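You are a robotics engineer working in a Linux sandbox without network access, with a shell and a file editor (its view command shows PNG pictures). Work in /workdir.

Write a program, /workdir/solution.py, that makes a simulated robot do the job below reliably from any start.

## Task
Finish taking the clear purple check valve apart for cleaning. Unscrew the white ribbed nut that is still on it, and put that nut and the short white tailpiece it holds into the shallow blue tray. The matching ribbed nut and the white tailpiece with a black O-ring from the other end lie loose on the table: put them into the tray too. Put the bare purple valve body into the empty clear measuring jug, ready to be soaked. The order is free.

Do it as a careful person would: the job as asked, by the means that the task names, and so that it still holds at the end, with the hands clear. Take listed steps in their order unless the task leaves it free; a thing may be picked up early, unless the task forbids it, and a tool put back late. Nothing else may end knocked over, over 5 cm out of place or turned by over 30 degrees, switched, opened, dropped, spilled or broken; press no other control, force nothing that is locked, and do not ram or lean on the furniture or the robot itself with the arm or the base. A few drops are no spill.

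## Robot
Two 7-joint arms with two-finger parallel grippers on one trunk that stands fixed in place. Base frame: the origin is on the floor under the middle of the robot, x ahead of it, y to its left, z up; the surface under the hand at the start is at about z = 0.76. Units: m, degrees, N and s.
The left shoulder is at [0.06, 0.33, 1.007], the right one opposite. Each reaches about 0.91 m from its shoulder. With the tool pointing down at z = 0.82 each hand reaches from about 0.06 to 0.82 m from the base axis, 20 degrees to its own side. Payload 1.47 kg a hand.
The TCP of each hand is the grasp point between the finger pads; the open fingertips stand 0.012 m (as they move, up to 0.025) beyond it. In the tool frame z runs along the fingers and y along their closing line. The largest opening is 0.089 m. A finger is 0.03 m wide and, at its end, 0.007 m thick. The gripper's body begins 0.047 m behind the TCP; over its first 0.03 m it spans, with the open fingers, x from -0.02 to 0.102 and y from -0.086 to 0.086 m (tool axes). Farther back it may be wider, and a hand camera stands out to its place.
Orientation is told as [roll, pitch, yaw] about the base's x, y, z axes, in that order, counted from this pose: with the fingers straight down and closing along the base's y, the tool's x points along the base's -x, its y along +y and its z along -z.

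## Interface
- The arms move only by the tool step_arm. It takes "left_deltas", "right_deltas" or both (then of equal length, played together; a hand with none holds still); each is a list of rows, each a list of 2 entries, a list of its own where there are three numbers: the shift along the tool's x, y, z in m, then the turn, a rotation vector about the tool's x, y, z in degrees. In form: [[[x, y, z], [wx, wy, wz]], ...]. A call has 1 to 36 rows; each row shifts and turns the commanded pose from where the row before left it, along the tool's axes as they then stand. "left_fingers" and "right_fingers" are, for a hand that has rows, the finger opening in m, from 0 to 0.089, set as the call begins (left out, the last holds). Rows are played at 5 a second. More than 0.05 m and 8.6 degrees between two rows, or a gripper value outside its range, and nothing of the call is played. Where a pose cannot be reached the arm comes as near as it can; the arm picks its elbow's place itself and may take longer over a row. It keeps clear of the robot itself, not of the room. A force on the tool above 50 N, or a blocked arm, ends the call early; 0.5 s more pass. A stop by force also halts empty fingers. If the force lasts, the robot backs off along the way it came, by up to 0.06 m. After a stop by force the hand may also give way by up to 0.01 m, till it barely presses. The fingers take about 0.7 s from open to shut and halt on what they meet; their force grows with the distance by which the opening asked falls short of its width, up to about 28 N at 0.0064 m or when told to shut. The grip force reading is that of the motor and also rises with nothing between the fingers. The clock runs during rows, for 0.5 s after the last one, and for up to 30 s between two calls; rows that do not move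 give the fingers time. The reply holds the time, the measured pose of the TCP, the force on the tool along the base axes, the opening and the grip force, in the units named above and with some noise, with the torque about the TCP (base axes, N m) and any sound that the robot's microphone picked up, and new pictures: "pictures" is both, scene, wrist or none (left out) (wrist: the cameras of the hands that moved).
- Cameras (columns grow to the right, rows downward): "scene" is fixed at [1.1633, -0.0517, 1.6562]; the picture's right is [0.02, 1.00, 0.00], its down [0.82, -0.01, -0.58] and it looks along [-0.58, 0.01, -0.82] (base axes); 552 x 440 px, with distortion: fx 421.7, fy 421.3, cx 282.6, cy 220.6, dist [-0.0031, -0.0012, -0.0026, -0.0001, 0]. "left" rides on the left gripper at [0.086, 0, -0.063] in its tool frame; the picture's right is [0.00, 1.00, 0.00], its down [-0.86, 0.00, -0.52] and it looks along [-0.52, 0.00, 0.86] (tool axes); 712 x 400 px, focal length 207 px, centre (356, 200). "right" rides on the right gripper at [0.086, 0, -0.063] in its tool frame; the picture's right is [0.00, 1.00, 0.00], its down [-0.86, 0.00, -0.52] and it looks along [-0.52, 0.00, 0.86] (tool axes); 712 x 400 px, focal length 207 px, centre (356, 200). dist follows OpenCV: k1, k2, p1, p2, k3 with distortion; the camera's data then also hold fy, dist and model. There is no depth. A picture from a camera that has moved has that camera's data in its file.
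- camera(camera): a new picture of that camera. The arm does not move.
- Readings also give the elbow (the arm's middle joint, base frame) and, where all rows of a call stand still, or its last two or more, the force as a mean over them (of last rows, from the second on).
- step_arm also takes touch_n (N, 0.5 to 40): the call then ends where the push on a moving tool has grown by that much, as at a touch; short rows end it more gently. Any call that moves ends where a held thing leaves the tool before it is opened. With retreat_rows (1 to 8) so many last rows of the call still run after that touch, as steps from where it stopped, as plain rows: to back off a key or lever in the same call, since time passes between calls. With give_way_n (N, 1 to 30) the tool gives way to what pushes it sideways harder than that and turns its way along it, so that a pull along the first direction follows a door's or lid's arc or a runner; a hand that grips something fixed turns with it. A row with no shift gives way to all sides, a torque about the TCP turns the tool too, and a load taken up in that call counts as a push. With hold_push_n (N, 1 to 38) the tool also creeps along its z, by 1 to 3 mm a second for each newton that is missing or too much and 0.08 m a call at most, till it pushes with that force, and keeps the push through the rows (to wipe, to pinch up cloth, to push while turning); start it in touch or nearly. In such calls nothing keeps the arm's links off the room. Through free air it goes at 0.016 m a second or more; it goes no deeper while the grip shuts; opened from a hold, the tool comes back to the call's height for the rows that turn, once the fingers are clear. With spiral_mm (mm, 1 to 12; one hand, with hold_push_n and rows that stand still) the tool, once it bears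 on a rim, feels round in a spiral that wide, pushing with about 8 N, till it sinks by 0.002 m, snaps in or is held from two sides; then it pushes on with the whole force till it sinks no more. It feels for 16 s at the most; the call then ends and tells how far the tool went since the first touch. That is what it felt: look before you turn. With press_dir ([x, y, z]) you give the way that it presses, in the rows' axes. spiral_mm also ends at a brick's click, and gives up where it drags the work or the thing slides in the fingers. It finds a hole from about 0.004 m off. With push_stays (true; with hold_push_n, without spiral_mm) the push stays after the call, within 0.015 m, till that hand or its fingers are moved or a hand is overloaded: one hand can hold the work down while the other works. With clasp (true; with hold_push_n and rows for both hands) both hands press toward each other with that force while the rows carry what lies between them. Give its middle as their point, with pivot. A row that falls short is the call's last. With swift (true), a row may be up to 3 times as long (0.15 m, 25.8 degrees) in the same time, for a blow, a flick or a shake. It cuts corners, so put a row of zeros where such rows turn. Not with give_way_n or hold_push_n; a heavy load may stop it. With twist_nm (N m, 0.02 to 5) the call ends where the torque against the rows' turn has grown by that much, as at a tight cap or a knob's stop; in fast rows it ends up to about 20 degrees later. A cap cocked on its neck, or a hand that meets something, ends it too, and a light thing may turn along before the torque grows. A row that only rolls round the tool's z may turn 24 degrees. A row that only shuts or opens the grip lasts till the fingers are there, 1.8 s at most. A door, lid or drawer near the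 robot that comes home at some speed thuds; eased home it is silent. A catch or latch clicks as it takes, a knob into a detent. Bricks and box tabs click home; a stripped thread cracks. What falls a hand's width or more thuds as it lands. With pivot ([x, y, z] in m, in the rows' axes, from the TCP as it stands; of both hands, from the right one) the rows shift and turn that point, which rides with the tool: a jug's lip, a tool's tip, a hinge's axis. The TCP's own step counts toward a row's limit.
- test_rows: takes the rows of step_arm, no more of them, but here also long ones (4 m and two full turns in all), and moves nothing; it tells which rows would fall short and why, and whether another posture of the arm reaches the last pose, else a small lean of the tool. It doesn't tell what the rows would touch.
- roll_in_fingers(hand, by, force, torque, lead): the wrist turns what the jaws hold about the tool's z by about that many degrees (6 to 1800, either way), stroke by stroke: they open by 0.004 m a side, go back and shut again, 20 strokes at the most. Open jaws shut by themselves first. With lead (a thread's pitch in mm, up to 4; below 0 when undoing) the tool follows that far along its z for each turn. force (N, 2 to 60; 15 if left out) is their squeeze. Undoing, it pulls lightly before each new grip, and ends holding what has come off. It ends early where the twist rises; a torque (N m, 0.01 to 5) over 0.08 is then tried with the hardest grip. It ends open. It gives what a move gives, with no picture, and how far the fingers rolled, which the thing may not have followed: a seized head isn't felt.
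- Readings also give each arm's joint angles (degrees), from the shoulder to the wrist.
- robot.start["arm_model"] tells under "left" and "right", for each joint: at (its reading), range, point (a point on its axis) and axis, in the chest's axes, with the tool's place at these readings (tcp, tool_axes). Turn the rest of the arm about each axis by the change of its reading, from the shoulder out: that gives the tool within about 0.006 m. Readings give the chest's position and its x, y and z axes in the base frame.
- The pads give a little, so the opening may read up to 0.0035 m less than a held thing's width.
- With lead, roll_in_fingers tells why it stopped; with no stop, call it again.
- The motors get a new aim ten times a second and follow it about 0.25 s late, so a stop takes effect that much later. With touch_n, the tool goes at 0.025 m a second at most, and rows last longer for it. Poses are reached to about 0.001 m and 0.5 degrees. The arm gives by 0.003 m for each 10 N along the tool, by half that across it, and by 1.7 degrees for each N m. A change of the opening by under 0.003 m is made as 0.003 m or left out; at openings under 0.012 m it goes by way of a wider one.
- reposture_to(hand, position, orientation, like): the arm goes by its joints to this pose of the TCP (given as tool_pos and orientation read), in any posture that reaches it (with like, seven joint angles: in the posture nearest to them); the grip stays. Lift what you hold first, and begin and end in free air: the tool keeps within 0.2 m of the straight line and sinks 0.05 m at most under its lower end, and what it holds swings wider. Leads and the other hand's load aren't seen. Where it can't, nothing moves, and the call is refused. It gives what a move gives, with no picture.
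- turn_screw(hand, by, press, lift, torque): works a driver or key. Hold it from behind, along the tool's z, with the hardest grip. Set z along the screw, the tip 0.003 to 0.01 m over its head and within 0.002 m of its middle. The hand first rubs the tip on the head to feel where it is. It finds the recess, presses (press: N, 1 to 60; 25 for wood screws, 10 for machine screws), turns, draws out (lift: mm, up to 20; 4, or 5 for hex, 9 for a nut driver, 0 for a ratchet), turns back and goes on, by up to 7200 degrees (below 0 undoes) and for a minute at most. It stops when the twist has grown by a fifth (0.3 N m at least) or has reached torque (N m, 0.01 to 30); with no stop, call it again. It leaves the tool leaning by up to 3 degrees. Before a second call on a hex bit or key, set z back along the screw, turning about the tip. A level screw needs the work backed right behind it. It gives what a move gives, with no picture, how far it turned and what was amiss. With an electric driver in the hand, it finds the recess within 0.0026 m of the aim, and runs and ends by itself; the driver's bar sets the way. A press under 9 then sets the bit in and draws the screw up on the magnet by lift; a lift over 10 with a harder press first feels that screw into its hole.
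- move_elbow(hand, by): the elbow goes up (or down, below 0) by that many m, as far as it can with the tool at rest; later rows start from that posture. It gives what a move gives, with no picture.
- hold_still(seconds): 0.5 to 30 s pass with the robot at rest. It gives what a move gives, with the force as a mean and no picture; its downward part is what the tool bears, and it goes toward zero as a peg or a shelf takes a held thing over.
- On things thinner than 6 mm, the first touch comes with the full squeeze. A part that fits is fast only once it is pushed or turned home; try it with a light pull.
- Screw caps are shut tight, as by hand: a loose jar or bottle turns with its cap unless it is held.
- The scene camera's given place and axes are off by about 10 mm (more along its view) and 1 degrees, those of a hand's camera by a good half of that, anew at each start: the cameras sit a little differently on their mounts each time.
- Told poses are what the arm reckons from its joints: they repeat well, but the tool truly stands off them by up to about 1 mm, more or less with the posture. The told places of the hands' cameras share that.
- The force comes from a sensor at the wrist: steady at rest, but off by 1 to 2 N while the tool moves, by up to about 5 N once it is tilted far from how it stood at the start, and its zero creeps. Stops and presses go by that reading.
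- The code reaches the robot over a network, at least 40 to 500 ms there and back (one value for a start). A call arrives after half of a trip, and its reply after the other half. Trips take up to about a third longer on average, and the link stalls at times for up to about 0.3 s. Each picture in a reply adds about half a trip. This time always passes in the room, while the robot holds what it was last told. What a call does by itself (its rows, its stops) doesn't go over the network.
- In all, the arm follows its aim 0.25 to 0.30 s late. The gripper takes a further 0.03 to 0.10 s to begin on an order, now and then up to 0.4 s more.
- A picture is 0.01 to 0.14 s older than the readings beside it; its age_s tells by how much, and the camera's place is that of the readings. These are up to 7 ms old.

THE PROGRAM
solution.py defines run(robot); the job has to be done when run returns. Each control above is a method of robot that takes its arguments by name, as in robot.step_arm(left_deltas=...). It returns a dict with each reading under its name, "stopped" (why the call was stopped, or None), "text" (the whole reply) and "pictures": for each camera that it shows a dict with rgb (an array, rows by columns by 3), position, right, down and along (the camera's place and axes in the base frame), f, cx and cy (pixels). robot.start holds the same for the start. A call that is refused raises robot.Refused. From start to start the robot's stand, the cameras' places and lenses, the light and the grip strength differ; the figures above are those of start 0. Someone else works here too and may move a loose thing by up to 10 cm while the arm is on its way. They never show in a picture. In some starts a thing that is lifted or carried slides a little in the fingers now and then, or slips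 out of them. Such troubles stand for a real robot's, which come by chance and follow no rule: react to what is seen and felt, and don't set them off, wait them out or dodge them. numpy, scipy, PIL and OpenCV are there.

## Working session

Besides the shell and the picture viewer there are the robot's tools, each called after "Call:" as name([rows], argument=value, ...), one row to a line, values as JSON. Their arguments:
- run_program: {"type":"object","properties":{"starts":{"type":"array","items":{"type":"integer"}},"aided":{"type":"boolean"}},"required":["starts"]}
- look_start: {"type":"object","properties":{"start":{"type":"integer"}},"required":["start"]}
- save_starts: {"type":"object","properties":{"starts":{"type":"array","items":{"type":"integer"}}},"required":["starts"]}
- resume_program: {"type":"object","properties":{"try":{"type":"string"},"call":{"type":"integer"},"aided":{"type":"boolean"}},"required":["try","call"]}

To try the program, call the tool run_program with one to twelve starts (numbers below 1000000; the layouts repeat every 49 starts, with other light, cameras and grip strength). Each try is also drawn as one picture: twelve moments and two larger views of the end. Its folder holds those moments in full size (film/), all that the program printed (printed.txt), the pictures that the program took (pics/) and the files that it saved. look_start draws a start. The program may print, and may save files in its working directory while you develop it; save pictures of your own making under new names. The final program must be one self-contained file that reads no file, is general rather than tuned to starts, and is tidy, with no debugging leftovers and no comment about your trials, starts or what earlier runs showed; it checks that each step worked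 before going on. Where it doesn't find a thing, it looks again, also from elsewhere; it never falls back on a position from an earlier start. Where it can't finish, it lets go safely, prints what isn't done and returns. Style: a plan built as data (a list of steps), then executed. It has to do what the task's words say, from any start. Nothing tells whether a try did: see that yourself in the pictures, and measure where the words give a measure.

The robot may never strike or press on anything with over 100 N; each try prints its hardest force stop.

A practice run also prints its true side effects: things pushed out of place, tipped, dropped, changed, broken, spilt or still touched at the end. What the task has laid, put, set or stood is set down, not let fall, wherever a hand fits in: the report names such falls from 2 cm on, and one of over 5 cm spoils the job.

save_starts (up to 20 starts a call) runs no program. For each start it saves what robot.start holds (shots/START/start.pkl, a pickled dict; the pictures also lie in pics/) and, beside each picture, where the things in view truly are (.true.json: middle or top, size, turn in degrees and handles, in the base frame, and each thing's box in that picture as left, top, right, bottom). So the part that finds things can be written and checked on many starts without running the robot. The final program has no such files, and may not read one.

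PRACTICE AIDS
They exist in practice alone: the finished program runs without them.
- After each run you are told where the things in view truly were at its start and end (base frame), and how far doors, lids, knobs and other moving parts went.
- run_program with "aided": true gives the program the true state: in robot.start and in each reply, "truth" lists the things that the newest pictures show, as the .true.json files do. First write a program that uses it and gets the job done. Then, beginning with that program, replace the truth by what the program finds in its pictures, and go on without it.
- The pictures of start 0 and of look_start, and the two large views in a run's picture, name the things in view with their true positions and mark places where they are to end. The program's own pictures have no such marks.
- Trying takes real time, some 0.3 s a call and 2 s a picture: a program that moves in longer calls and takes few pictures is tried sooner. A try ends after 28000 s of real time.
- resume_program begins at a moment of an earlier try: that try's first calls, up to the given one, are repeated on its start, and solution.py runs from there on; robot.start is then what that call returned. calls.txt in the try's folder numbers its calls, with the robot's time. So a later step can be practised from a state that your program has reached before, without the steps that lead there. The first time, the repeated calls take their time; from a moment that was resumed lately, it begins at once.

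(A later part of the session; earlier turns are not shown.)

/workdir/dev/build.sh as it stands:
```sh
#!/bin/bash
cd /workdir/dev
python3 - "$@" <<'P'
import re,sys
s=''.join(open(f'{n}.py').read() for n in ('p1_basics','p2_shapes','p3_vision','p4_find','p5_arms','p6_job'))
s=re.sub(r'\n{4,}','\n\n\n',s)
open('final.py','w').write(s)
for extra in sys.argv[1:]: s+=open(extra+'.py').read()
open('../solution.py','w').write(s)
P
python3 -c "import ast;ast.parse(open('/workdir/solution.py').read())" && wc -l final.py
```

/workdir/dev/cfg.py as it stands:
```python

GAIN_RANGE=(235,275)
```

```bash
cd /workdir/dev; echo "FAULT_CONFIG=dict(stales=[('before_jug',1),('approach',3),('approach',6),('approach',4),('approach',5),('approach',7)])" > cfg.py; ./build.sh footer cfg faults; cat p3_vision.py p4_find.py
```

```text
1537 final.py
# ---------------------------------------------------------------- pictures

def chroma(rgb):
    """Log ratios red/green and blue/green, which shade does not change, the green level, and where the light clips."""
    smooth = cv2.GaussianBlur(rgb.astype(np.float32), (0, 0), 1.0)
    log = np.log(smooth + 8)
    return log[..., 0] - log[..., 1], log[..., 2] - log[..., 1], smooth[..., 1], (smooth.max(2) > 250) & (smooth.min(2) > 200)


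def table_tint(rgb):
    red, blue, green, clipped = chroma(rgb)
    bright = (green > 0.75 * np.percentile(green, 85)) & ~clipped
    return np.median(red[bright]), np.median(blue[bright])


class View:
    """A picture with its camera and, for each material, how much each pixel looks like it."""

    def __init__(self, picture, tint, mount):
        self.rgb = picture['rgb']
        self.focal, self.centre = picture['f'], np.array([picture['cx'], picture['cy']])
        self.told_p = np.array(picture['position'], float)
        self.told_R = Rot.from_matrix(np.column_stack([picture[k] for k in ('right', 'down', 'along')])).as_matrix()
        self.remount(mount)
        red, blue, green, clipped = chroma(self.rgb)
        table_level = np.percentile(green, 85)
        red, blue, light = red - tint[0], blue - tint[1], green / table_level
        glare = cv2.dilate(cv2.erode(clipped.astype(np.uint8), np.ones((21, 21))), np.ones((37, 37))) > 0
        red[clipped], blue[clipped] = 0.0, 0.05 * ~glare[clipped]  # a wide clipped patch is table, a narrow one white plastic
        lit = ramp(light, 0.15, 0.3)
        soft_red, soft_blue = (cv2.GaussianBlur(c, (0, 0), 0.8) for c in (red, blue))
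        self.maps = {
            'blue': ramp(blue - red, 0.25, 0.55) * ramp(-red, 0.08, 0.2),
            'purple': ramp(blue, 0.07, 0.2) * ramp(red, -0.16, -0.06) * ramp(light, 0.08, 0.16),
            'white': ramp(soft_blue, 0.008, 0.03) * ramp(-blue, -0.2, -0.11) * ramp(soft_red, -0.06, -0.02) * lit,
            'clear': ramp(-cv2.GaussianBlur(red, (0, 0), 1.5), 0.004, 0.018) * ramp(red, -0.15, -0.09) * lit,
            'table': ramp(-np.hypot(soft_red, soft_blue), -0.035, -0.02) * ramp(light, 0.45, 0.6),
            'red': ramp(red, 0.3, 0.5) * ramp(self.rgb[..., 0].astype(np.float32), 30, 60),
        }
        self.grey = cv2.GaussianBlur(self.rgb.astype(np.float32).mean(2), (0, 0), 0.6) / table_level
        self.light = light
        dark = ((light < 0.24) & (blue < 0.15)).astype(np.uint8)
        labels = cv2.connectedComponents(cv2.morphologyEx(dark, cv2.MORPH_OPEN, np.ones((7, 7))))[1]
        foot = int(0.86 * len(light))
        fingers = (np.isin(labels, labels[foot:]) & (labels > 0)).astype(np.uint8)
        self.open = 1 - cv2.dilate(fingers, np.ones((7, 7))).astype(np.float32)
        self.open[foot:] = 0

    def remount(self, mount):
        """Set the camera's true place from the told one and the mount's error (shift, turn)."""
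        self.p = self.told_p + self.told_R @ mount[:3]
        self.R = self.told_R @ turn(mount[3:])

    def project(self, points):
        local = (points - self.p) @ self.R
        return self.centre + self.focal * local[..., :2] / np.maximum(local[..., 2:], 0.005)

    def on_plane(self, pixels, z):
        """Where the pixels' rays meet the level plane z; far away for rays that miss it."""
        xy = (np.asarray(pixels, float) - self.centre) / self.focal
        rays = np.concatenate([xy, np.ones_like(xy[..., :1])], -1) @ self.R.T
        return self.p + rays * ((z - self.p[2]) / np.minimum(rays[..., 2:], -1e-3))

    def beside(self, things):
        """One where the picture shows neither the fingers nor these things, else zero."""
        mask = self.open.copy()
        for thing in things:
            if ((thing.points() - self.p) @ self.R[:, 2]).min() > 0.01:
                for section in thing.shape.sections:
                    hull = cv2.convexHull(np.round(self.project(thing.place(section.points))).astype(np.int32))
                    cv2.fillConvexPoly(mask, hull, 0.0)
        return mask

    def at(self, image, points):
        """The image's values where the points show; zero outside the picture."""
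        return sample(image, self.project(points)) * ((points - self.p) @ self.R[:, 2] > 0.01)

    def shows(self, point):
        return self.at(self.open, point[None])[0] > 0.9


def sample(image, pixels):
    """Bilinear samples; zero outside the picture. A pixel's middle lies at half-integer coordinates."""
    flat = (pixels.reshape(-1, 2) - 0.5).astype(np.float32)
    count = len(flat)
    block = np.resize(flat.clip(-9999, 9999), (count // 256 + 1, 256, 2))
    return cv2.remap(image, block, None, cv2.INTER_LINEAR).ravel()[:count].reshape(pixels.shape[:-1])


# ---------------------------------------------------------------- fitting shapes to pictures

Edge = namedtuple('Edge', 'points normals kind')
BLOOM = {'blue': 0.55, 'purple': 0.4}  # pixels by which the bright table eats into a dark outline


def edges_of(thing, view, count=90):
    """The thing's outline and bores in the view, as points in its own axes with outward picture normals."""
    hulls = []
    for section in thing.shape.sections:
        pixels = view.project(thing.place(section.points))
        order = cv2.convexHull(pixels.astype(np.float32), returnPoints=False)[:, 0]
        corners = pixels[order]
        sides = np.roll(corners, -1, 0) - corners
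        lengths = np.maximum(np.linalg.norm(sides, axis=1), 1e-6)
        hulls.append((section, order, corners, lengths, sides[:, ::-1] * [1, -1] / lengths[:, None]))
    spacing = max(1.5, max(h[3].sum() for h in hulls) / count)
    edges = []
    for section, order, corners, lengths, normals in hulls:
        ends = np.cumsum(lengths)
        stations = np.arange(spacing / 2, ends[-1], spacing)
        side = np.searchsorted(ends, stations)
        share = (1 - (ends[side] - stations) / lengths[side])[:, None]
        points = section.points[order[side]] * (1 - share) + section.points[np.roll(order, -1)[side]] * share
        pixels = view.project(thing.place(points)) + normals[side] * 0.7
        keep = np.ones(len(points), bool)
        for other, _, other_corners, _, other_normals in hulls:
            if other is not section:
                keep &= (pixels @ other_normals.T - (other_corners * other_normals).sum(1)).max(1) > 0
        edges.append(Edge(points[keep], normals[side][keep], section.material))
    for bore in thing.shape.bores:
        face = thing.p + thing.axis * bore.z
        if bore.facing * thing.axis @ unit(view.p - face) > 0.3:
            points = circle(bore.z, bore.radius, count // 2)
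            pixels = view.project(thing.place(points))
            normals = (np.roll(pixels, -1, 0) - np.roll(pixels, 1, 0))[:, ::-1] * [1, -1]
            normals /= np.maximum(np.linalg.norm(normals, axis=1, keepdims=True), 1e-6)
            normals *= np.sign(((pixels - pixels.mean(0)) * normals).sum(1))[:, None]
            edges.append(Edge(points, normals, 'bore'))
    return [e for e in edges if len(e.points)]


def edge_strength(view, kind, pixels, normals):
    """How much the picture looks like this kind of edge at the pixels, from 0 to 1."""
    def across(image, offset):
        return sample(image, pixels + normals * offset)

    slope = across(view.grey, 0.75) - across(view.grey, -0.75)
    if kind == 'bore':
        strength = np.tanh(np.maximum(slope, 0) / 0.2) * ramp(across(view.light, 1.5), 0.35, 0.6)
    else:
        material = view.maps[kind]
        inside = (across(material, -1.5) + across(material, -3.0)) / 2
        outside = (across(material, 1.5) + across(material, 3.0)) / 2
        sharp = np.tanh(np.abs(slope) / (0.4 if kind in ('blue', 'purple') else 0.12))
        strength = np.maximum(inside - outside, 0) * (0.4 + 0.3 * sharp) + 0.3 * sharp * np.sqrt(inside)
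    return strength


Match = namedtuple('Match', 'view points normals targets weights')


def match_edges(thing, view, reach):
    """For each point of the thing's edges, the best edge in the picture within reach pixels."""
    offsets = np.linspace(-reach, reach, 2 * min(int(2 * reach), 30) + 1)
    found = []
    for edge in edges_of(thing, view):
        pixels = view.project(thing.place(edge.points))
        probes = pixels[:, None] + edge.normals[:, None] * offsets[:, None]
        strength = edge_strength(view, edge.kind, probes, edge.normals[:, None])
        best = (strength * (1 - 0.4 * (offsets / reach) ** 2)).argmax(1).clip(1, len(offsets) - 2)
        a, b, c = (strength[np.arange(len(best)), best + k] for k in (-1, 0, 1))
        between = np.clip((a - c) / np.minimum(2 * (a - 2 * b + c), -1e-6), -0.5, 0.5)
        offset = offsets[best] + between * (offsets[1] - offsets[0]) + BLOOM.get(edge.kind, 0.0)
        targets = pixels + edge.normals * offset[:, None]
        in_sight = np.minimum(sample(view.open, targets + 3 * edge.normals), sample(view.open, targets - 3 * edge.normals))
        found.append((edge.points, edge.normals, targets, ramp(b, 0.1, 0.6) * (in_sight > 0.9)))
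    return Match(view, *(np.concatenate(x) for x in zip(*found)))


def misses(thing, match):
    return ((match.view.project(thing.place(match.points)) - match.targets) * match.normals).sum(1)


def robust_step(residuals, weights, scales, tolerance, pull=None):
    """One reweighted Gauss-Newton step; scales are the parameters' plausible sizes, pull their present offsets."""
    r = residuals(np.zeros(len(scales)))
    J = np.column_stack([(residuals(d) - r) * 1000 for d in np.diag(scales) / 1000])
    x = np.zeros(len(scales))
    pull = x if pull is None else pull / scales
    for _ in range(4):
        w = weights / (1 + ((r + J @ x) / tolerance) ** 2) ** 2
        x = -np.linalg.solve(J.T @ (J * w[:, None]) + np.eye(len(x)), J.T @ (w * r) + pull)
    return x * scales


SLIDE = np.eye(6)[[0, 1]] * 0.01
SLIDE_AND_TURN = np.vstack([SLIDE, np.eye(6)[5] * 0.2])
ANY_WAY = np.diag([0.01, 0.01, 0.01, 0.2, 0.2, 0.2])


def fit(thing, views, freedoms, reaches=(8, 5, 3, 2)):
    """Move the thing along the freedoms (rows of shift and turn) till its edges lie on the pictures'."""
    for reach in reaches:
        matches = [match_edges(thing, view, reach) for view in views]
        step = robust_step(lambda x: np.concatenate([misses(thing.shifted(x @ freedoms), m) for m in matches]),
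                           np.concatenate([m.weights for m in matches]), np.ones(len(freedoms)), reach * 0.6)
        thing = thing.shifted(step @ freedoms)
    thing.score = float(np.mean([support(thing, view) for view in views]))
    return thing


def support(thing, view):
    """The share of the thing's edges, where in sight, that the picture bears out."""
    total = seen = count = 0.0
    for edge in edges_of(thing, view):
        pixels = view.project(thing.place(edge.points))
        probes = pixels[:, None] + edge.normals[:, None] * np.array([-0.8, 0, 0.8])[:, None]
        strength = edge_strength(view, edge.kind, probes, edge.normals[:, None]).max(1)
        in_sight = sample(view.open, pixels) > 0.9
        total, seen, count = total + (ramp(strength, 0.1, 0.6) * in_sight).sum(), seen + in_sight.sum(), count + len(pixels)
    return total / max(seen, 0.5 * count, 1)


MOUNT_SPREAD = np.array([0.006, 0.006, 0.01, 0.012, 0.012, 0.012])


def calibrate(views, tray):
    """The error of a hand camera's mount, from several views of the tray, and the tray's place."""
    mount = np.zeros(6)
    for reach in (20, 14, 9, 5, 3, 2, 2):
        for view in views:
            view.remount(mount)
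        matches = [match_edges(tray, view, reach) for view in views]

        def residuals(x):
            for view in views:
                view.remount(mount + x[:6])
            return np.concatenate([misses(tray.shifted(x[6:] @ SLIDE_AND_TURN), m) for m in matches])

        step = robust_step(residuals, np.concatenate([m.weights for m in matches]) * 0.5,
                           np.r_[MOUNT_SPREAD, np.ones(3)], reach * 0.6, np.r_[mount, np.zeros(3)])
        mount, tray = mount + step[:6], tray.shifted(step[6:] @ SLIDE_AND_TURN)
    for view in views:
        view.remount(mount)
    tray.score = min(support(tray, view) for view in views)
    return mount, tray




# ---------------------------------------------------------------- finding things

def in_tray(tray, p):
    return tray is not None and bool((np.abs((p - tray.p) @ tray.R)[:2] < TRAY_INSIDE).all())


def reaches_for(view, p, *lengths):
    """Search ranges in pixels for these lengths at p."""
    return [max(length * view.focal / np.linalg.norm(p - view.p), 2.0) for length in lengths]


def peaks(view, likeness, centre, reach, inner, outer, least):
    """Places within reach, level with centre, round which a band between two radii shows the likeness; best first."""
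    cell = 0.003
    grid = level_grid(centre, reach + outer, cell)
    span = np.arange(-int(outer / cell), int(outer / cell) + 1) * cell
    radii = np.hypot(*np.meshgrid(span, span))
    band = ((radii >= inner) & (radii <= outer)).astype(np.float32)
    share = cv2.GaussianBlur(cv2.filter2D(view.at(likeness, grid), -1, band / band.sum()), (0, 0), 1.0)
    tops = (share == ndimage.maximum_filter(share, 7)) & (share > least)
    places = []
    for p in grid[tops][np.argsort(-share[tops])]:
        if apart(p, centre) < reach and all(apart(p, other) > 3 * cell for other in places):
            places.append(p)
    return places


def best_of(things):
    return max((thing for thing in things if thing is not None), key=lambda thing: thing.score, default=None)


def sure(thing, least):
    return thing if thing is not None and thing.score > least else None


def best_fit(guesses, view, freedoms, reaches):
    """The guess that fits best; only the more promising ones are fitted to the end."""
    rough = sorted((fit(guess, [view], freedoms, reaches[:2]) for guess in guesses), key=lambda thing: -thing.score)
    return best_of(fit(guess, [view], freedoms, reaches[1:]) for guess in rough[:3])


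def refit(thing, view):
    """The thing where the view shows it, if it has moved little and rests as it did."""
    freedoms = SLIDE if thing.tilt < 3 and thing.shape is not TRAY else SLIDE_AND_TURN
    return fit(thing, [view], freedoms, reaches_for(view, thing.p, 0.008, 0.005, 0.003, 0.002))


def rests(thing):
    """Whether the thing's lowest point is near enough to the table for it to rest there, or on something low."""
    return abs(thing.bottom() - TABLE_Z - 0.008) < 0.014


def with_lean(thing, view):
    """The thing as it is, or leaning on something if that fits clearly better."""
    reaches = reaches_for(view, thing.p, 0.005, 0.004, 0.003, 0.002, 0.002)
    raised = [thing.shifted(np.r_[unit(view.p - thing.p) * 0.008, level(heading) * 0.3]) for heading in range(0, 360, 90)]
    leaning = best_fit([thing] + raised, view, ANY_WAY, reaches)
    better = leaning.score > thing.score + 0.06 and angle_between(leaning.axis, thing.axis) > 5
    return leaning if rests(leaning) and better else thing


def find_tray(view):
    """The tray, guessed to share a corner with the box round a blue patch, since it may be partly hidden."""
    labels = cv2.connectedComponents(cv2.dilate((view.maps['blue'] > 0.6).astype(np.uint8), np.ones((3, 3))))[1]
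    sizes = np.bincount(labels.ravel())
    trays = []
    for label in 1 + np.argsort(-sizes[1:])[:3]:
        points = view.on_plane(np.argwhere(labels == label)[:, ::-1] + 0.5, TABLE_Z + 0.012)
        if sizes[label] > 150 and np.linalg.norm(points - view.p, axis=1).max() < 1.1:
            angle = cv2.minAreaRect((points[:, :2] * 1000).astype(np.float32))[2]
            for R, corner in product((spin(angle), spin(angle + 90)), product((1, -1), (1, -1))):
                middle = (((points @ R)[:, :2] * corner).max(0) - TRAY_INSIDE - 0.005) * corner
                tray = fit(Thing(TRAY, R @ np.r_[middle, TABLE_Z], R), [view], SLIDE_AND_TURN, (14, 8, 5, 3, 2))
                tray.score = fit(tray, [view], ANY_WAY[[0, 1, 2, 5]]).score  # an uncalibrated camera errs in its size
                trays.append(tray)
    return best_of(trays)


def ring_at(view, p, floor):
    """The nut or tailpiece that best explains the picture at p: upright, on its side or, seen from close by, leaning."""
    reaches = reaches_for(view, p, 0.01, 0.005, 0.003, 0.002)

    def better(ring, guesses, freedoms, margin):
        if ring.score > 0.8:
            return ring
        other = best_fit(guesses, view, freedoms, reaches)
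        whiteness = view.at(view.maps['white'], other.place(other.shape.points * 0.6)).mean()
        other.score *= ramp(whiteness, 0.2, 0.7) * rests(other)
        return other if other.score > max(ring.score, 0.53) + margin else ring

    ends = list(product((NUT, TAILPIECE), (UP, -UP)))
    upright = [Thing.along(shape, at_height(p, floor + shape.half_length), axis) for shape, axis in ends]
    lying = [Thing.along(shape, at_height(p, floor + height), level(heading) - UP * dip)
             for shape, height, dip in ((NUT, 0.0315, 0.0), (TAILPIECE, 0.023, 0.13)) for heading in range(0, 360, 45)]
    leaning = [Thing.along(shape, at_height(p, floor + 0.029), axis + 0.8 * level(heading))
               for shape, axis in ends for heading in range(0, 360, 60)]
    ring = better(best_fit(upright, view, SLIDE, reaches), lying, SLIDE_AND_TURN, 0.05)
    return better(ring, leaning, ANY_WAY, 0.15) if np.linalg.norm(p - view.p) < 0.27 else ring


def find_rings(view, centre, reach, tray, known):
    """The nuts and tailpieces within reach of centre, other than the known things; best first."""
    white = view.maps['white'] * view.beside(known)
    found = [ring_at(view, p, TABLE_Z + TRAY_FLOOR * in_tray(tray, p))
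             for p in peaks(view, white, at_height(centre, TABLE_Z + 0.028), reach, 0.012, 0.03, 0.12)[:16]]
    rings = []
    for ring in sorted(found, key=lambda thing: -thing.score):
        if ring.score > 0.58 and all(other.distance(ring.p) > 0.008 for other in known + rings):
            rings.append(ring)
    return rings


def find_valve(view, shapes, centre, reach):
    found = []
    for p in peaks(view, view.maps['purple'] * view.open, at_height(centre, TABLE_Z + 0.035), reach, 0, 0.05, 0.04)[:2]:
        reaches = reaches_for(view, p, 0.025, 0.012, 0.006, 0.003, 0.002)
        for shape in shapes:
            standing = [Thing.along(shape, at_height(view.on_plane(view.project(p), TABLE_Z + z), TABLE_Z + shape.half_length))
                        for z in (0.05, 0.08, 0.11)]
            found.append(best_fit(standing, view, SLIDE, reaches))
            if shape in (VALVE, BODY):
                lying = [Thing.along(shape, at_height(p, TABLE_Z + 0.031), level(heading)) for heading in range(0, 360, 30)]
                found.append(best_fit(lying, view, SLIDE_AND_TURN, reaches))
    return sure(best_of(found), 0.45)


def find_jug(view, centre, reach, tray):
    """The jug; its tint is strongest where its far side shows, so guesses also lie nearer to the camera."""
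    def clear_of_tray(jug):
        return tray is None or not in_tray(tray, jug.p) and tray.distance(jug.p) > 0.035

    places = peaks(view, view.maps['clear'] * view.open, at_height(centre, TABLE_Z + 0.03), reach, 0, 0.045, 0.25)[:10]
    guesses = [Thing.along(JUG, at_height(p, TABLE_Z) + unit((view.p - p) * FLAT) * nearer)
               for p in places for nearer in (0.0, 0.03, 0.06, 0.09)]
    reaches = reaches_for(view, (places or [centre])[0], 0.025, 0.012, 0.008, 0.005)
    jug = sure(best_fit(filter(clear_of_tray, guesses), view, SLIDE, reaches), 0.3)
    return jug if jug and clear_of_tray(jug) else None


def find_signs(view, centre, reach):
    """Red things that stand about, to be kept clear of."""
    places = peaks(view, view.maps['red'], at_height(centre, TABLE_Z + 0.045), reach, 0, 0.045, 0.2)
    return [Thing.along(SIGN, at_height(p, TABLE_Z)) for p in places]
```

Call:
run_program(starts=[63,64,65,66,67,68,69,70], aided=true)

```text
start 63: the program ran to its end; ended at 301 s after 156 calls; force stops 0; side effects: none; picture: runs/038_start63/film.png
truly, at the start (base frame, m): clear check valve middle [0.624, 0.1, 0.791], turned -24.0 degrees; outlet tailpiece middle [0.591, 0.027, 0.791], turned 156.0 degrees; blue parts tray middle [0.54, -0.1, 0.77], turned -90.0 degrees; inlet tailpiece middle [0.45, 0.1, 0.776], turned -90.0 degrees; parts tray top [0.54, -0.1, 0.764], turned -90.0 degrees; inlet union nut middle [0.42, 0.0, 0.774], turned -90.0 degrees; measuring jug middle [0.865, 0.05, 0.832], turned 0.0 degrees; inlet o-ring middle [0.45, 0.1, 0.791], turned -90.0 degrees; outlet union nut middle [0.599, 0.044, 0.791], turned -24.0 degrees
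truly, at the end (base frame, m): clear check valve middle [0.851, 0.049, 0.827], turned 42.0 degrees; outlet tailpiece middle [0.569, -0.048, 0.78], turned 115.0 degrees; blue parts tray middle [0.54, -0.1, 0.77], turned -90.0 degrees; inlet tailpiece middle [0.508, -0.158, 0.78], turned -92.0 degrees; parts tray top [0.54, -0.1, 0.764], turned -90.0 degrees; inlet union nut middle [0.563, -0.132, 0.778], turned -116.0 degrees; measuring jug middle [0.865, 0.05, 0.832], turned 0.0 degrees; grey tailpiece middle [0.56, -0.54, 0.82], turned 90.0 degrees; grey union nut middle [0.56, -0.54, 0.801], turned -90.0 degrees; grey pipe union middle [0.56, -0.54, 0.782], turned -90.0 degrees; inlet o-ring middle [0.508, -0.158, 0.795], turned -92.0 degrees
truly, parts that move: desk sign back leaf turns from -20 (shut) to 0 (open) degrees: 0 at the start, 0 to 0 on the way, 0 at the end; valve flap turns from 0 (shut) to 50 (open) degrees: -0 at the start, -0 to -0 on the way, -0 at the end
FAULT stale ('before_jug', 1) jug [0.01 0.03 0.  ]
Done.

start 64: the program ran to its end; ended at 396 s after 183 calls; force stops 0; side effects: none; picture: runs/038_start64/film.png
truly, at the start (base frame, m): clear check valve middle [0.674, 0.05, 0.791], turned -24.0 degrees; outlet tailpiece middle [0.641, -0.023, 0.791], turned 156.0 degrees; blue parts tray middle [0.59, -0.15, 0.77], turned -90.0 degrees; inlet tailpiece middle [0.5, 0.05, 0.776], turned -90.0 degrees; parts tray top [0.59, -0.15, 0.764], turned -90.0 degrees; inlet union nut middle [0.47, -0.05, 0.774], turned -90.0 degrees; measuring jug middle [0.915, 0.0, 0.832], turned 0.0 degrees; inlet o-ring middle [0.5, 0.05, 0.791], turned -90.0 degrees
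truly, at the end (base frame, m): clear check valve middle [0.901, 0.003, 0.827], turned 47.0 degrees; outlet tailpiece middle [0.618, -0.096, 0.78], turned 29.0 degrees; blue parts tray middle [0.59, -0.15, 0.77], turned -90.0 degrees; inlet tailpiece middle [0.558, -0.207, 0.78], turned -92.0 degrees; parts tray top [0.59, -0.15, 0.764], turned -90.0 degrees; inlet union nut middle [0.613, -0.181, 0.778], turned -99.0 degrees; measuring jug middle [0.913, 0.002, 0.832], turned 0.0 degrees; inlet o-ring middle [0.558, -0.207, 0.795], turned -92.0 degrees
truly, parts that move: desk sign back leaf turns from -20 (shut) to 0 (open) degrees: 0 at the start, 0 to 0 on the way, 0 at the end; valve flap turns from 0 (shut) to 50 (open) degrees: -0 at the start, -0 to -0 on the way, -0 at the end
FAULT stale ('approach', 5) valve body with its tailpiece [-0.09  0.01  0.  ]
Trouble on the way to "the tailpiece is lifted off and laid in the tray": the valve body with its tailpiece is not where it was seen
Trouble on the way to "the nut is unscrewed and laid in the tray": the right fingers closed to 0.052 m instead of 0.063 m
Done.

start 65: the program ran to its end; ended at 338 s after 164 calls; force stops 0; side effects: none; picture: runs/038_start65/film.png
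truly, at the start (base frame, m): clear check valve middle [0.674, 0.1, 0.791], turned -24.0 degrees; outlet tailpiece middle [0.641, 0.027, 0.791], turned 156.0 degrees; blue parts tray middle [0.59, -0.1, 0.77], turned -90.0 degrees; inlet tailpiece middle [0.5, 0.1, 0.776], turned -90.0 degrees; parts tray top [0.59, -0.1, 0.764], turned -90.0 degrees; inlet union nut middle [0.47, 0.0, 0.774], turned -90.0 degrees; measuring jug middle [0.915, 0.05, 0.832], turned 0.0 degrees; inlet o-ring middle [0.5, 0.1, 0.791], turned -90.0 degrees
truly, at the end (base frame, m): clear check valve middle [0.899, 0.048, 0.827], turned 26.0 degrees; outlet tailpiece middle [0.618, -0.046, 0.78], turned 113.0 degrees; blue parts tray middle [0.59, -0.1, 0.77], turned -90.0 degrees; inlet tailpiece middle [0.558, -0.157, 0.78], turned -91.0 degrees; parts tray top [0.59, -0.1, 0.764], turned -90.0 degrees; inlet union nut middle [0.612, -0.133, 0.778], turned -104.0 degrees; measuring jug middle [0.913, 0.049, 0.832], turned 0.0 degrees; grey tailpiece middle [0.61, -0.54, 0.82], turned 90.0 degrees
truly, parts that move: desk sign back leaf turns from -20 (shut) to 0 (open) degrees: 0 at the start, 0 to 0 on the way, 0 at the end; valve flap turns from 0 (shut) to 50 (open) degrees: -0 at the start, -0 to -0 on the way, -0 at the end
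FAULT stale ('approach', 4) valve [ 0.08 -0.02  0.  ]
Trouble on the way to "the nut is unscrewed and laid in the tray": the valve is not where it was seen
Done.

start 66: the program ran to its end; ended at 303 s after 166 calls; force stops 0; side effects: none; picture: runs/038_start66/film.png
truly, at the start (base frame, m): clear check valve middle [0.624, 0.05, 0.791], turned -24.0 degrees; outlet tailpiece middle [0.591, -0.023, 0.791], turned 156.0 degrees; blue parts tray middle [0.54, -0.15, 0.77], turned -90.0 degrees; inlet tailpiece middle [0.45, 0.05, 0.776], turned -90.0 degrees; parts tray top [0.54, -0.15, 0.764], turned -90.0 degrees; inlet union nut middle [0.42, -0.05, 0.774], turned -90.0 degrees; measuring jug middle [0.865, 0.0, 0.832], turned 0.0 degrees; inlet o-ring middle [0.45, 0.05, 0.791], turned -90.0 degrees
truly, at the end (base frame, m): clear check valve middle [0.851, -0.002, 0.827], turned 60.0 degrees; outlet tailpiece middle [0.568, -0.099, 0.78], turned 57.0 degrees; blue parts tray middle [0.54, -0.152, 0.77], turned -90.0 degrees; inlet tailpiece middle [0.507, -0.21, 0.78], turned -89.0 degrees; parts tray top [0.54, -0.152, 0.764], turned -90.0 degrees; inlet union nut middle [0.562, -0.186, 0.778], turned -117.0 degrees; measuring jug middle [0.865, 0.0, 0.832], turned 0.0 degrees; inlet o-ring middle [0.507, -0.21, 0.795], turned -89.0 degrees; grey tailpiece middle [0.56, -0.59, 0.82], turned 90.0 degrees; grey union nut middle [0.56, -0.59, 0.801], turned -90.0 degrees; grey pipe union middle [0.56, -0.59, 0.782], turned -90.0 degrees
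truly, parts that move: desk sign back leaf turns from -20 (shut) to 0 (open) degrees: 0 at the start, 0 to 0 on the way, 0 at the end; valve flap turns from 0 (shut) to 50 (open) degrees: -0 at the start, -0 to -0 on the way, -0 at the end
FAULT stale ('approach', 4) valve [ 0.06 -0.07  0.  ]
Trouble on the way to "the nut is unscrewed and laid in the tray": the valve is not where it was seen
Done.

start 67: the program ran to its end; ended at 319 s after 158 calls; force stops 0; side effects: none; picture: runs/038_start67/film.png
truly, at the start (base frame, m): clear check valve middle [0.624, 0.15, 0.791], turned -24.0 degrees; outlet tailpiece middle [0.591, 0.077, 0.791], turned 156.0 degrees; blue parts tray middle [0.54, -0.05, 0.77], turned -90.0 degrees; inlet tailpiece middle [0.45, 0.15, 0.776], turned -90.0 degrees; parts tray top [0.54, -0.05, 0.764], turned -90.0 degrees; inlet union nut middle [0.42, 0.05, 0.774], turned -90.0 degrees; measuring jug middle [0.865, 0.1, 0.832], turned 0.0 degrees; inlet o-ring middle [0.45, 0.15, 0.791], turned -90.0 degrees
truly, at the end (base frame, m): clear check valve middle [0.849, 0.099, 0.827], turned 53.0 degrees; outlet tailpiece middle [0.568, 0.005, 0.78], turned 96.0 degrees; blue parts tray middle [0.54, -0.05, 0.77], turned -90.0 degrees; inlet tailpiece middle [0.507, -0.106, 0.78], turned -90.0 degrees; parts tray top [0.54, -0.05, 0.764], turned -90.0 degrees; inlet union nut middle [0.564, -0.083, 0.778], turned -115.0 degrees; measuring jug middle [0.865, 0.1, 0.832], turned 0.0 degrees; grey tailpiece middle [0.56, -0.49, 0.82], turned 90.0 degrees; grey union nut middle [0.56, -0.49, 0.801], turned -90.0 degrees; grey pipe union middle [0.56, -0.49, 0.782], turned -90.0 degrees
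truly, parts that move: desk sign back leaf turns from -20 (shut) to 0 (open) degrees: 0 at the start, 0 to 0 on the way, 0 at the end; valve flap turns from 0 (shut) to 50 (open) degrees: -0 at the start, -0 to -0 on the way, -0 at the end
Done.

start 68: the program ran to its end; ended at 290 s after 159 calls; force stops 0; side effects: none; picture: runs/038_start68/film.png
truly, at the start (base frame, m): clear check valve middle [0.624, 0.1, 0.791], turned -24.0 degrees; outlet tailpiece middle [0.591, 0.027, 0.791], turned 156.0 degrees; blue parts tray middle [0.54, -0.1, 0.77], turned -90.0 degrees; inlet tailpiece middle [0.45, 0.1, 0.776], turned -90.0 degrees; parts tray top [0.54, -0.1, 0.764], turned -90.0 degrees; inlet union nut middle [0.42, 0.0, 0.774], turned -90.0 degrees; measuring jug middle [0.865, 0.05, 0.832], turned 0.0 degrees; inlet o-ring middle [0.45, 0.1, 0.791], turned -90.0 degrees
truly, at the end (base frame, m): clear check valve middle [0.85, 0.048, 0.827], turned 42.0 degrees; outlet tailpiece middle [0.568, -0.046, 0.78], turned 94.0 degrees; blue parts tray middle [0.54, -0.1, 0.77], turned -90.0 degrees; inlet tailpiece middle [0.507, -0.16, 0.78], turned -92.0 degrees; parts tray top [0.54, -0.1, 0.764], turned -90.0 degrees; inlet union nut middle [0.561, -0.133, 0.778], turned -117.0 degrees; measuring jug middle [0.865, 0.05, 0.832], turned 0.0 degrees; grey tailpiece middle [0.56, -0.54, 0.82], turned 90.0 degrees; grey union nut middle [0.56, -0.54, 0.801], turned -90.0 degrees; grey pipe union middle [0.56, -0.54, 0.782], turned -90.0 degrees; inlet o-ring middle [0.507, -0.16, 0.795], turned -92.0 degrees
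truly, parts that move: desk sign back leaf turns from -20 (shut) to 0 (open) degrees: 0 at the start, 0 to 0 on the way, 0 at the end; valve flap turns from 0 (shut) to 50 (open) degrees: -0 at the start, -0 to -0 on the way, -0 at the end
FAULT stale ('approach', 3) valve [ 0.01 -0.03  0.  ]
Trouble on the way to "the valve stands on its bare end": the valve is not where it was seen
Done.

start 69: the program ran to its end; ended at 399 s after 190 calls; force stops 0; side effects: none; picture: runs/038_start69/film.png
truly, at the start (base frame, m): clear check valve middle [0.674, 0.05, 0.791], turned -24.0 degrees; outlet tailpiece middle [0.641, -0.023, 0.791], turned 156.0 degrees; blue parts tray middle [0.59, -0.15, 0.77], turned -90.0 degrees; inlet tailpiece middle [0.5, 0.05, 0.776], turned -90.0 degrees; parts tray top [0.59, -0.15, 0.764], turned -90.0 degrees; inlet union nut middle [0.47, -0.05, 0.774], turned -90.0 degrees; measuring jug middle [0.915, 0.0, 0.832], turned 0.0 degrees; inlet o-ring middle [0.5, 0.05, 0.791], turned -90.0 degrees
truly, at the end (base frame, m): clear check valve middle [0.895, 0.0, 0.827], turned 73.0 degrees; outlet tailpiece middle [0.618, -0.097, 0.78], turned -123.0 degrees; blue parts tray middle [0.59, -0.15, 0.77], turned -90.0 degrees; inlet tailpiece middle [0.557, -0.207, 0.78], turned -92.0 degrees; parts tray top [0.59, -0.15, 0.764], turned -90.0 degrees; inlet union nut middle [0.612, -0.183, 0.778], turned -104.0 degrees; measuring jug middle [0.912, 0.001, 0.832], turned 1.0 degrees; inlet o-ring middle [0.557, -0.207, 0.795], turned -92.0 degrees
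truly, parts that move: desk sign back leaf turns from -20 (shut) to 0 (open) degrees: 0 at the start, 0 to 0 on the way, 0 at the end; valve flap turns from 0 (shut) to 50 (open) degrees: -0 at the start, -0 to -0 on the way, -0 at the end
FAULT stale ('approach', 4) valve [-0.03  0.01  0.  ]
Trouble on the way to "the nut is unscrewed and laid in the tray": the valve is not where it was seen
Trouble on the way to "the nut is unscrewed and laid in the tray": the right arm was stopped: stopped in row 14 (right hand): the held thing left the tool; the commanded pose is now the measured one
Done.

start 70: the program ran to its end; ended at 384 s after 168 calls; force stops 0; side effects: none; picture: runs/038_start70/film.png
truly, at the start (base frame, m): clear check valve middle [0.674, 0.1, 0.791], turned -24.0 degrees; outlet tailpiece middle [0.641, 0.027, 0.791], turned 156.0 degrees; blue parts tray middle [0.59, -0.1, 0.77], turned -90.0 degrees; inlet tailpiece middle [0.5, 0.1, 0.776], turned -90.0 degrees; parts tray top [0.59, -0.1, 0.764], turned -90.0 degrees; inlet union nut middle [0.47, 0.0, 0.774], turned -90.0 degrees; measuring jug middle [0.915, 0.05, 0.832], turned 0.0 degrees
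truly, at the end (base frame, m): clear check valve middle [0.899, 0.052, 0.827], turned 77.0 degrees; outlet tailpiece middle [0.619, -0.047, 0.78], turned 143.0 degrees; blue parts tray middle [0.59, -0.1, 0.77], turned -90.0 degrees; inlet tailpiece middle [0.557, -0.158, 0.78], turned -90.0 degrees; parts tray top [0.59, -0.1, 0.764], turned -90.0 degrees; inlet union nut middle [0.612, -0.132, 0.778], turned -104.0 degrees; measuring jug middle [0.914, 0.05, 0.832], turned 0.0 degrees; grey tailpiece middle [0.61, -0.54, 0.82], turned 90.0 degrees
truly, parts that move: desk sign back leaf turns from -20 (shut) to 0 (open) degrees: 0 at the start, 0 to 0 on the way, 0 at the end; valve flap turns from 0 (shut) to 50 (open) degrees: -0 at the start, -0 to -0 on the way, -0 at the end
FAULT stale ('approach', 4) valve [-0.06 -0.05  0.  ]
Trouble on the way to "the nut is unscrewed and laid in the tray": the valve is not where it was seen
Done.
```

```bash
cd /workdir/runs/038_start69; grep -n "STEP\|TROUBLE\|FAULT" log.txt; awk '/left the tool/{f=NR} {a[NR]=$0} END{for(i=f-12;i<f+75;i++)print a[i]}' log.txt | cut -c1-230
```

```text
1:STEP the tray, the jug, the valve and its loose parts are found t=0 cpu=0
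10:STEP the left camera is calibrated t=0 cpu=2
26:STEP the right camera is calibrated t=21.2 cpu=3
42:STEP every tailpiece that is off the valve lies in the tray t=40.9 cpu=3
81:STEP every nut that is off the valve lies in the tray t=67.6 cpu=5
120:STEP the valve stands on its bare end t=94.0 cpu=7
154:STEP the nut is unscrewed and laid in the tray t=128.4 cpu=8
155:FAULT stale valve [-0.032 0.006 0.000]
163:TROUBLE Trouble('the valve is not where it was seen')
166:STEP the tray, the jug, the valve and its loose parts are found t=132.3 cpu=8
190:STEP the nut is unscrewed and laid in the tray t=145.7 cpu=10
211:TROUBLE Trouble('the right arm was stopped: stopped in row 14 (right hand): the held thing left the tool; the commanded pose is now the measured one')
216:STEP the tray, the jug, the valve and its loose parts are found t=186.4 cpu=11
239:STEP the nut is unscrewed and laid in the tray t=196.4 cpu=12
317:STEP the tailpiece is lifted off and laid in the tray t=313.8 cpu=14
353:STEP the bare body is in the jug t=338.3 cpu=15
398:STEP a last look at the tray is taken t=386.0 cpu=17
   take the nut on the valve cost 0.00 room 54.5
   #84 pic 25 right
   #85 t168.3 r n23 [0.5017 0.0605 0.9847] h-109 t0 F [0.2 0.3 -0.3] T [-0.04 0.03 -0.01] w 0.0799 [42 23 -0 84 0 73 150]  
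   take the nut on the valve cost 0.00 room 54.5
   #86 pic 26 right
   #87 t170.2 r n3 [0.4993 0.0610 0.9381] h-108 t0 F [0.2 0.2 -0.3] T [-0.03 0.02 -0.01] w 0.0799 [42 24 -0 90 -0 66 150]  
   #88 t173.0 r n10 [0.4993 0.0600 0.8923] h-108 t0 F [0.4 0.3 -0.6] T [-0.04 0.07 -0.01] w 0.0799 [42 26 -0 94 0 60 150]  
   reach_for_nut valve [0.499 0.061 0.824] tilt 1 s=0.58 ERR [-0.9 1.0 0.0] (0) | nut [0.499 0.060 0.885] tilt 1 s=0.00 ERR [-0.8 0.4 -0.0] (0)
   #89 t174.8 r n1 [0.4995 0.0599 0.8939] h-109 t0 F [2.3 -1.1 2.1] T [-0.09 0.04 -0.01] w 0.0632 [42 26 -0 94 0 60 150]  
   #90 t176.8 r n6 [0.4995 0.0603 0.8936] h-80 t0 F [3.2 1.7 -0.5] T [-0.01 -0.03 -0.87] w 0.0616 [38 26 4 94 -2 59 123]  
   #91 t181.1 r n14 [0.5166 0.0591 0.9069] h-170 t3 F [3.9 1.1 -3.0] T [0.10 0.00 -0.01] w 0.0019 [1 36 52 92 -32 64 -130] STOP ['stopped in row 14 (right hand): the held thing left the tool; the commanded pose is now the measured
TROUBLE Trouble('the right arm was stopped: stopped in row 14 (right hand): the held thing left the tool; the commanded pose is now the measured one')
   #92 t182.6 r n3 [0.5158 0.0591 0.9617] h-171 t3 F [0.2 0.3 -0.5] T [-0.05 0.03 -0.01] w 0.0 [1 34 53 86 -29 71 -131] STOP ['stopped in row 3 (right hand): the held thing left the tool; the commanded pose is now the measured one
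   #93 t183.8 l n3 [0.4834 0.0530 0.8220] h-91 t90 F [0.0 -0.1 -0.4] T [-0.07 -0.03 0.04] w 0.0597 [3 40 1 122 93 89 -164] STOP 
   #94 t185.0 l n1 [0.4834 0.0531 0.8219] h-91 t90 F [-0.3 0.2 -0.7] T [-0.08 -0.01 0.06] w 0.0732 [3 40 1 122 93 89 -164]  
   #95 t186.4 l n3 [0.4837 0.1083 0.8220] h-91 t90 F [0.2 -0.1 0.0] T [0.01 -0.02 -0.03] w 0.0732 [-1 40 -3 122 87 93 -164]  
STEP the tray, the jug, the valve and its loose parts are found t=186.4 cpu=11
   #96 t189.9 l n13 [0.3008 0.3988 1.1003] h-60 t0 F [-0.1 0.0 -0.2] T [-0.01 -0.05 -0.01] w 0.0888 [-16 -44 -0 131 -0 92 -76]  
   take its parking place cost 0.00 room 255.6
   #97 t193.8 r n15 [0.4729 0.0096 1.0222] h77 t31 F [0.6 0.7 -0.6] T [-0.05 0.07 0.02] w 0.0888 [-20 -6 51 120 38 47 -68]  
   take a viewpoint cost 0.00 room 96.9
   #98 pic 27 right
   see_all 
        tray [0.589 -0.150 0.760] tilt 0 s=0.83 ERR [-0.8 0.0 0.0] (0)
        jug [0.899 0.004 0.760] tilt 0 s=0.75 ERR [-1.2 3.5 0.0] (0)
        None
        tailpiece [0.557 -0.208 0.780] tilt 0 s=0.98 ERR [-0.4 -0.6 0.0] (0)
        nut [0.612 -0.183 0.778] tilt 0 s=1.00 ERR [-0.1 0.5 0.5] (0)
        signs ['[0.80 -0.19]']
   #99 t196.4 r n4 [0.6032 -0.0363 1.0217] h66 t31 F [0.2 1.0 -0.4] T [-0.07 0.01 -0.01] w 0.0888 [-20 16 48 104 12 43 -49]  
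   take a viewpoint cost 0.00 room 119.7
   #100 pic 28 right
   see_all 
        tray [0.589 -0.150 0.760] tilt 0 s=0.83 ERR [-0.8 0.0 0.0] (0)
        jug [0.899 0.004 0.760] tilt 0 s=0.75 ERR [-1.2 3.5 0.0] (0)
        valve [0.484 0.069 0.824] tilt 0 s=0.74 ERR [-16.0 9.3 -0.5] (0)
        tailpiece [0.557 -0.208 0.780] tilt 0 s=0.98 ERR [-0.4 -0.6 0.0] (0)
        nut [0.612 -0.183 0.778] tilt 0 s=1.00 ERR [-0.1 0.5 0.5] (0)
        signs ['[0.80 -0.19]']
STEP the nut is unscrewed and laid in the tray t=196.4 cpu=12
   #101 t200.7 r n12 [0.2972 -0.3987 1.0980] h60 t1 F [0.5 0.6 -0.6] T [-0.08 0.07 -0.02] w 0.0888 [-37 -46 12 132 9 93 -88]  
   take its parking place cost 0.00 room 328.0
   #102 reposture right [-3 -44 -8 131 -5 93 -69] None
   #103 t205.6 l n12 [0.4834 0.1281 0.8330] h-89 t90 F [0.1 0.0 -0.4] T [-0.05 -0.01 -0.01] w 0.0888 [1 38 -8 124 87 96 -162]  
   take the valve cost 0.00 room 8.5
   #104 pic 29 left
      refit valve [0.484 0.071 0.824] tilt 0 s=0.69 ERR [-15.5 11.2 -0.5] (0) by [0.5 1.9 0.0]
   #105 t209.1 l n11 [0.4836 0.0746 0.8233] h-90 t90 F [-0.4 0.1 -0.4] T [-0.06 -0.02 0.06] w 0.0888 [5 39 -4 124 92 92 -163]  
   #106 t211.0 l n1 [0.4837 0.0749 0.8235] h-90 t90 F [-0.1 0.5 0.0] T [0.00 0.02 0.09] w 0.0605 [5 39 -4 124 93 92 -163]  
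   #107 t215.2 r n13 [0.4842 0.0703 0.9836] h73 t0 F [0.3 0.3 -0.6] T [-0.05 0.05 -0.01] w 0.0799 [21 24 28 86 -12 73 -23]  
   take the nut on the valve cost 0.00 room 54.5
      moved clear check valve [0.5, 0.06, 0.824] -> [0.483, 0.069, 0.824] 0
      moved outlet tailpiece [0.5, 0.06, 0.903] -> [0.483, 0.069, 0.903] 180
      moved outlet union nut [0.5, 0.06, 0.885] -> [0.483, 0.069, 0.885] 0
   #108 pic 30 right
   #109 t221.9 r n23 [0.4840 0.0711 0.9829] h-106 t0 F [0.5 0.3 -0.6] T [-0.05 0.08 -0.01] w 0.0799 [41 22 2 86 -1 72 150]  
   take the nut on the valve cost 0.00 room 54.5
   #110 pic 31 right
   #111 t223.8 r n3 [0.4829 0.0687 0.9378] h-106 t0 F [0.3 0.4 -0.8] T [-0.06 0.05 -0.01] w 0.0799 [41 23 2 92 -1 65 150]  
   #112 t226.6 r n10 [0.4824 0.0685 0.8925] h-106 t0 F [0.4 0.3 -0.6] T [-0.05 0.05 0.00] w 0.0799 [42 25 2 96 -1 60 150]  
   reach_for_nut valve [0.484 0.070 0.824] tilt 1 s=0.59 ERR [0.6 0.9 -0.5] (0) | nut [0.483 0.069 0.885] tilt 1 s=0.00 ERR [-0.1 0.3 -0.5] (0)
   #113 t228.4 r n1 [0.4826 0.0685 0.8933] h-106 t0 F [2.9 0.9 0.5] T [-0.25 0.03 0.05] w 0.0616 [42 25 2 96 -1 59 150]  
   #114 t230.4 r n6 [0.4828 0.0685 0.8936] h-77 t0 F [2.8 -0.6 1.8] T [-0.19 0.04 -0.06] w 0.0616 [38 25 6 96 -4 59 122]  
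   #115 t234.0 r n14 [0.4826 0.0683 0.8957] h-166 t0 F [1.7 0.5 -1.5] T [0.22 -0.07 -0.02] w 0.0616 [1 37 54 94 -32 66 -130]  
   #116 t235.2 r n1 [0.4827 0.0691 0.8957] h-166 t0 F [0.4 0.5 -0.7] T [-0.08 0.06 -0.01] w 0.0745 [2 37 54 94 -32 67 -130]  
   #117 t238.8 r n14 [0.4829 0.0688 0.8956] h-107 t0 F [0.4 0.4 -0.4] T [-0.06 0.05 0.00] w 0.0745 [42 25 1 95 -1 60 150]  
   #118 t240.5 r n1 [0.4830 0.0693 0.8962] h-106 t0 F [2.0 0.2 1.7] T [-0.26 0.05 0.01] w 0.0616 [42 25 1 95 -1 60 150]  
   #119 t242.5 r n6 [0.4832 0.0690 0.8964] h-77 t0 F [3.4 1.0 0.6] T [-0.12 0.01 -0.08] w 0.0616 [37 25 8 96 -4 60 123]  
   #120 t246.3 r n14 [0.4832 0.0690 0.8987] h-166 t0 F [2.1 1.6 -1.4] T [-0.23 -0.06 -0.07] w 0.0616 [2 36 53 94 -32 66 -131]  
   #121 t247.5 r n1 [0.4823 0.0692 0.8979] h-166 t0 F [0.5 0.6 -0.8] T [-0.10 0.07 -0.02] w 0.0756 [2 36 53 94 -32 66 -130]  
   #122 t251.1 r n14 [0.4825 0.0690 0.8979] h-107 t0 F [0.3 0.6 -1.0] T [-0.07 0.04 -0.02] w 0.0756 [40 25 4 95 -2 60 151]  
   #123 t252.9 r n1 [0.4832 0.0691 0.8988] h-106 t0 F [0.8 -1.6 1.9] T [0.22 0.11 0.00] w 0.0616 [40 25 4 95 -2 60 151]  
   #124 t254.9 r n6 [0.4830 0.0690 0.8990] h-76 t0 F [2.3 0.2 2.2] T [-0.22 0.13 -0.07] w 0.0616 [37 25 8 95 -4 60 123]  
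   #125 t258.5 r n14 [0.4833 0.0692 0.9011] h-166 t0 F [1.4 -1.0 0.2] T [0.20 -0.05 -0.03] w 0.0616 [2 36 53 94 -31 66 -131]  
   #126 t259.7 r n1 [0.4829 0.0693 0.9011] h-166 t0 F [0.2 0.4 -0.7] T [-0.07 0.03 -0.01] w 0.0756 [2 36 53 94 -31 66 -131]  
   #127 t263.3 r n14 [0.4823 0.0689 0.8996] h-107 t0 F [0.3 0.2 -0.6] T [-0.04 0.04 -0.01] w 0.0756 [41 25 3 95 -2 60 151]  
   #128 t265.1 r n1 [0.4830 0.0685 0.8996] h-106 t0 F [1.5 1.1 -0.5] T [-0.26 -0.01 -0.01] w 0.0616 [41 25 3 95 -2 60 151]  
   #129 t267.1 r n6 [0.4831 0.0685 0.8998] h-76 t0 F [3.0 1.1 -0.7] T [-0.13 -0.05 -0.06] w 0.0616 [37 25 7 95 -4 60 122]  
   #130 t270.7 r n14 [0.4827 0.0688 0.9019] h-167 t0 F [2.0 0.3 -1.7] T [0.17 -0.01 -0.01] w 0.0616 [2 35 52 94 -30 66 -131]  
   #131 t272.1 r n1 [0.4826 0.0688 0.9019] h-167 t0 F [0.1 0.4 -0.7] T [-0.07 0.01 -0.01] w 0.0756 [2 35 52 94 -30 66 -131]  
   #132 t275.9 r n14 [0.4825 0.0687 0.9020] h-106 t0 F [0.3 0.4 -0.6] T [-0.06 0.04 -0.01] w 0.0756 [42 25 2 95 -1 61 151]  
   #133 t278.1 r n1 [0.4831 0.0691 0.9027] h-106 t0 F [2.1 -0.2 -0.4] T [-0.31 -0.15 -0.03] w 0.0616 [42 25 2 95 -1 61 151]  
   #134 t280.1 r n6 [0.4830 0.0690 0.9030] h-76 t0 F [1.7 -1.4 1.7] T [0.04 -0.02 -0.04] w 0.0616 [38 25 6 95 -4 60 122]  
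   #135 t283.7 r n14 [0.4827 0.0692 0.9052] h-166 t1 F [1.7 -0.1 -0.5] T [-0.09 0.05 -0.01] w 0.0616 [3 35 52 93 -30 67 -132]  
   #136 t286.7 r n11 [0.4825 0.0692 0.9150] h-166 t1 F [0.4 0.3 -1.0] T [-0.04 0.07 -0.02] w 0.0616 [2 35 54 92 -30 69 -132]  
   #137 t287.7 r n1 [0.4825 0.0691 0.9148] h-166 t1 F [0.5 0.3 -1.0] T [-0.05 0.07 -0.02] w 0.0616 [2 35 54 92 -30 69 -132]  
   #138 t289.1 l n1 [0.4837 0.0749 0.8233] h-90 t90 F [-0.3 -0.4 0.0] T [0.02 -0.01 0.05] w 0.0883 [5 39 -4 124 92 92 -163]  
```

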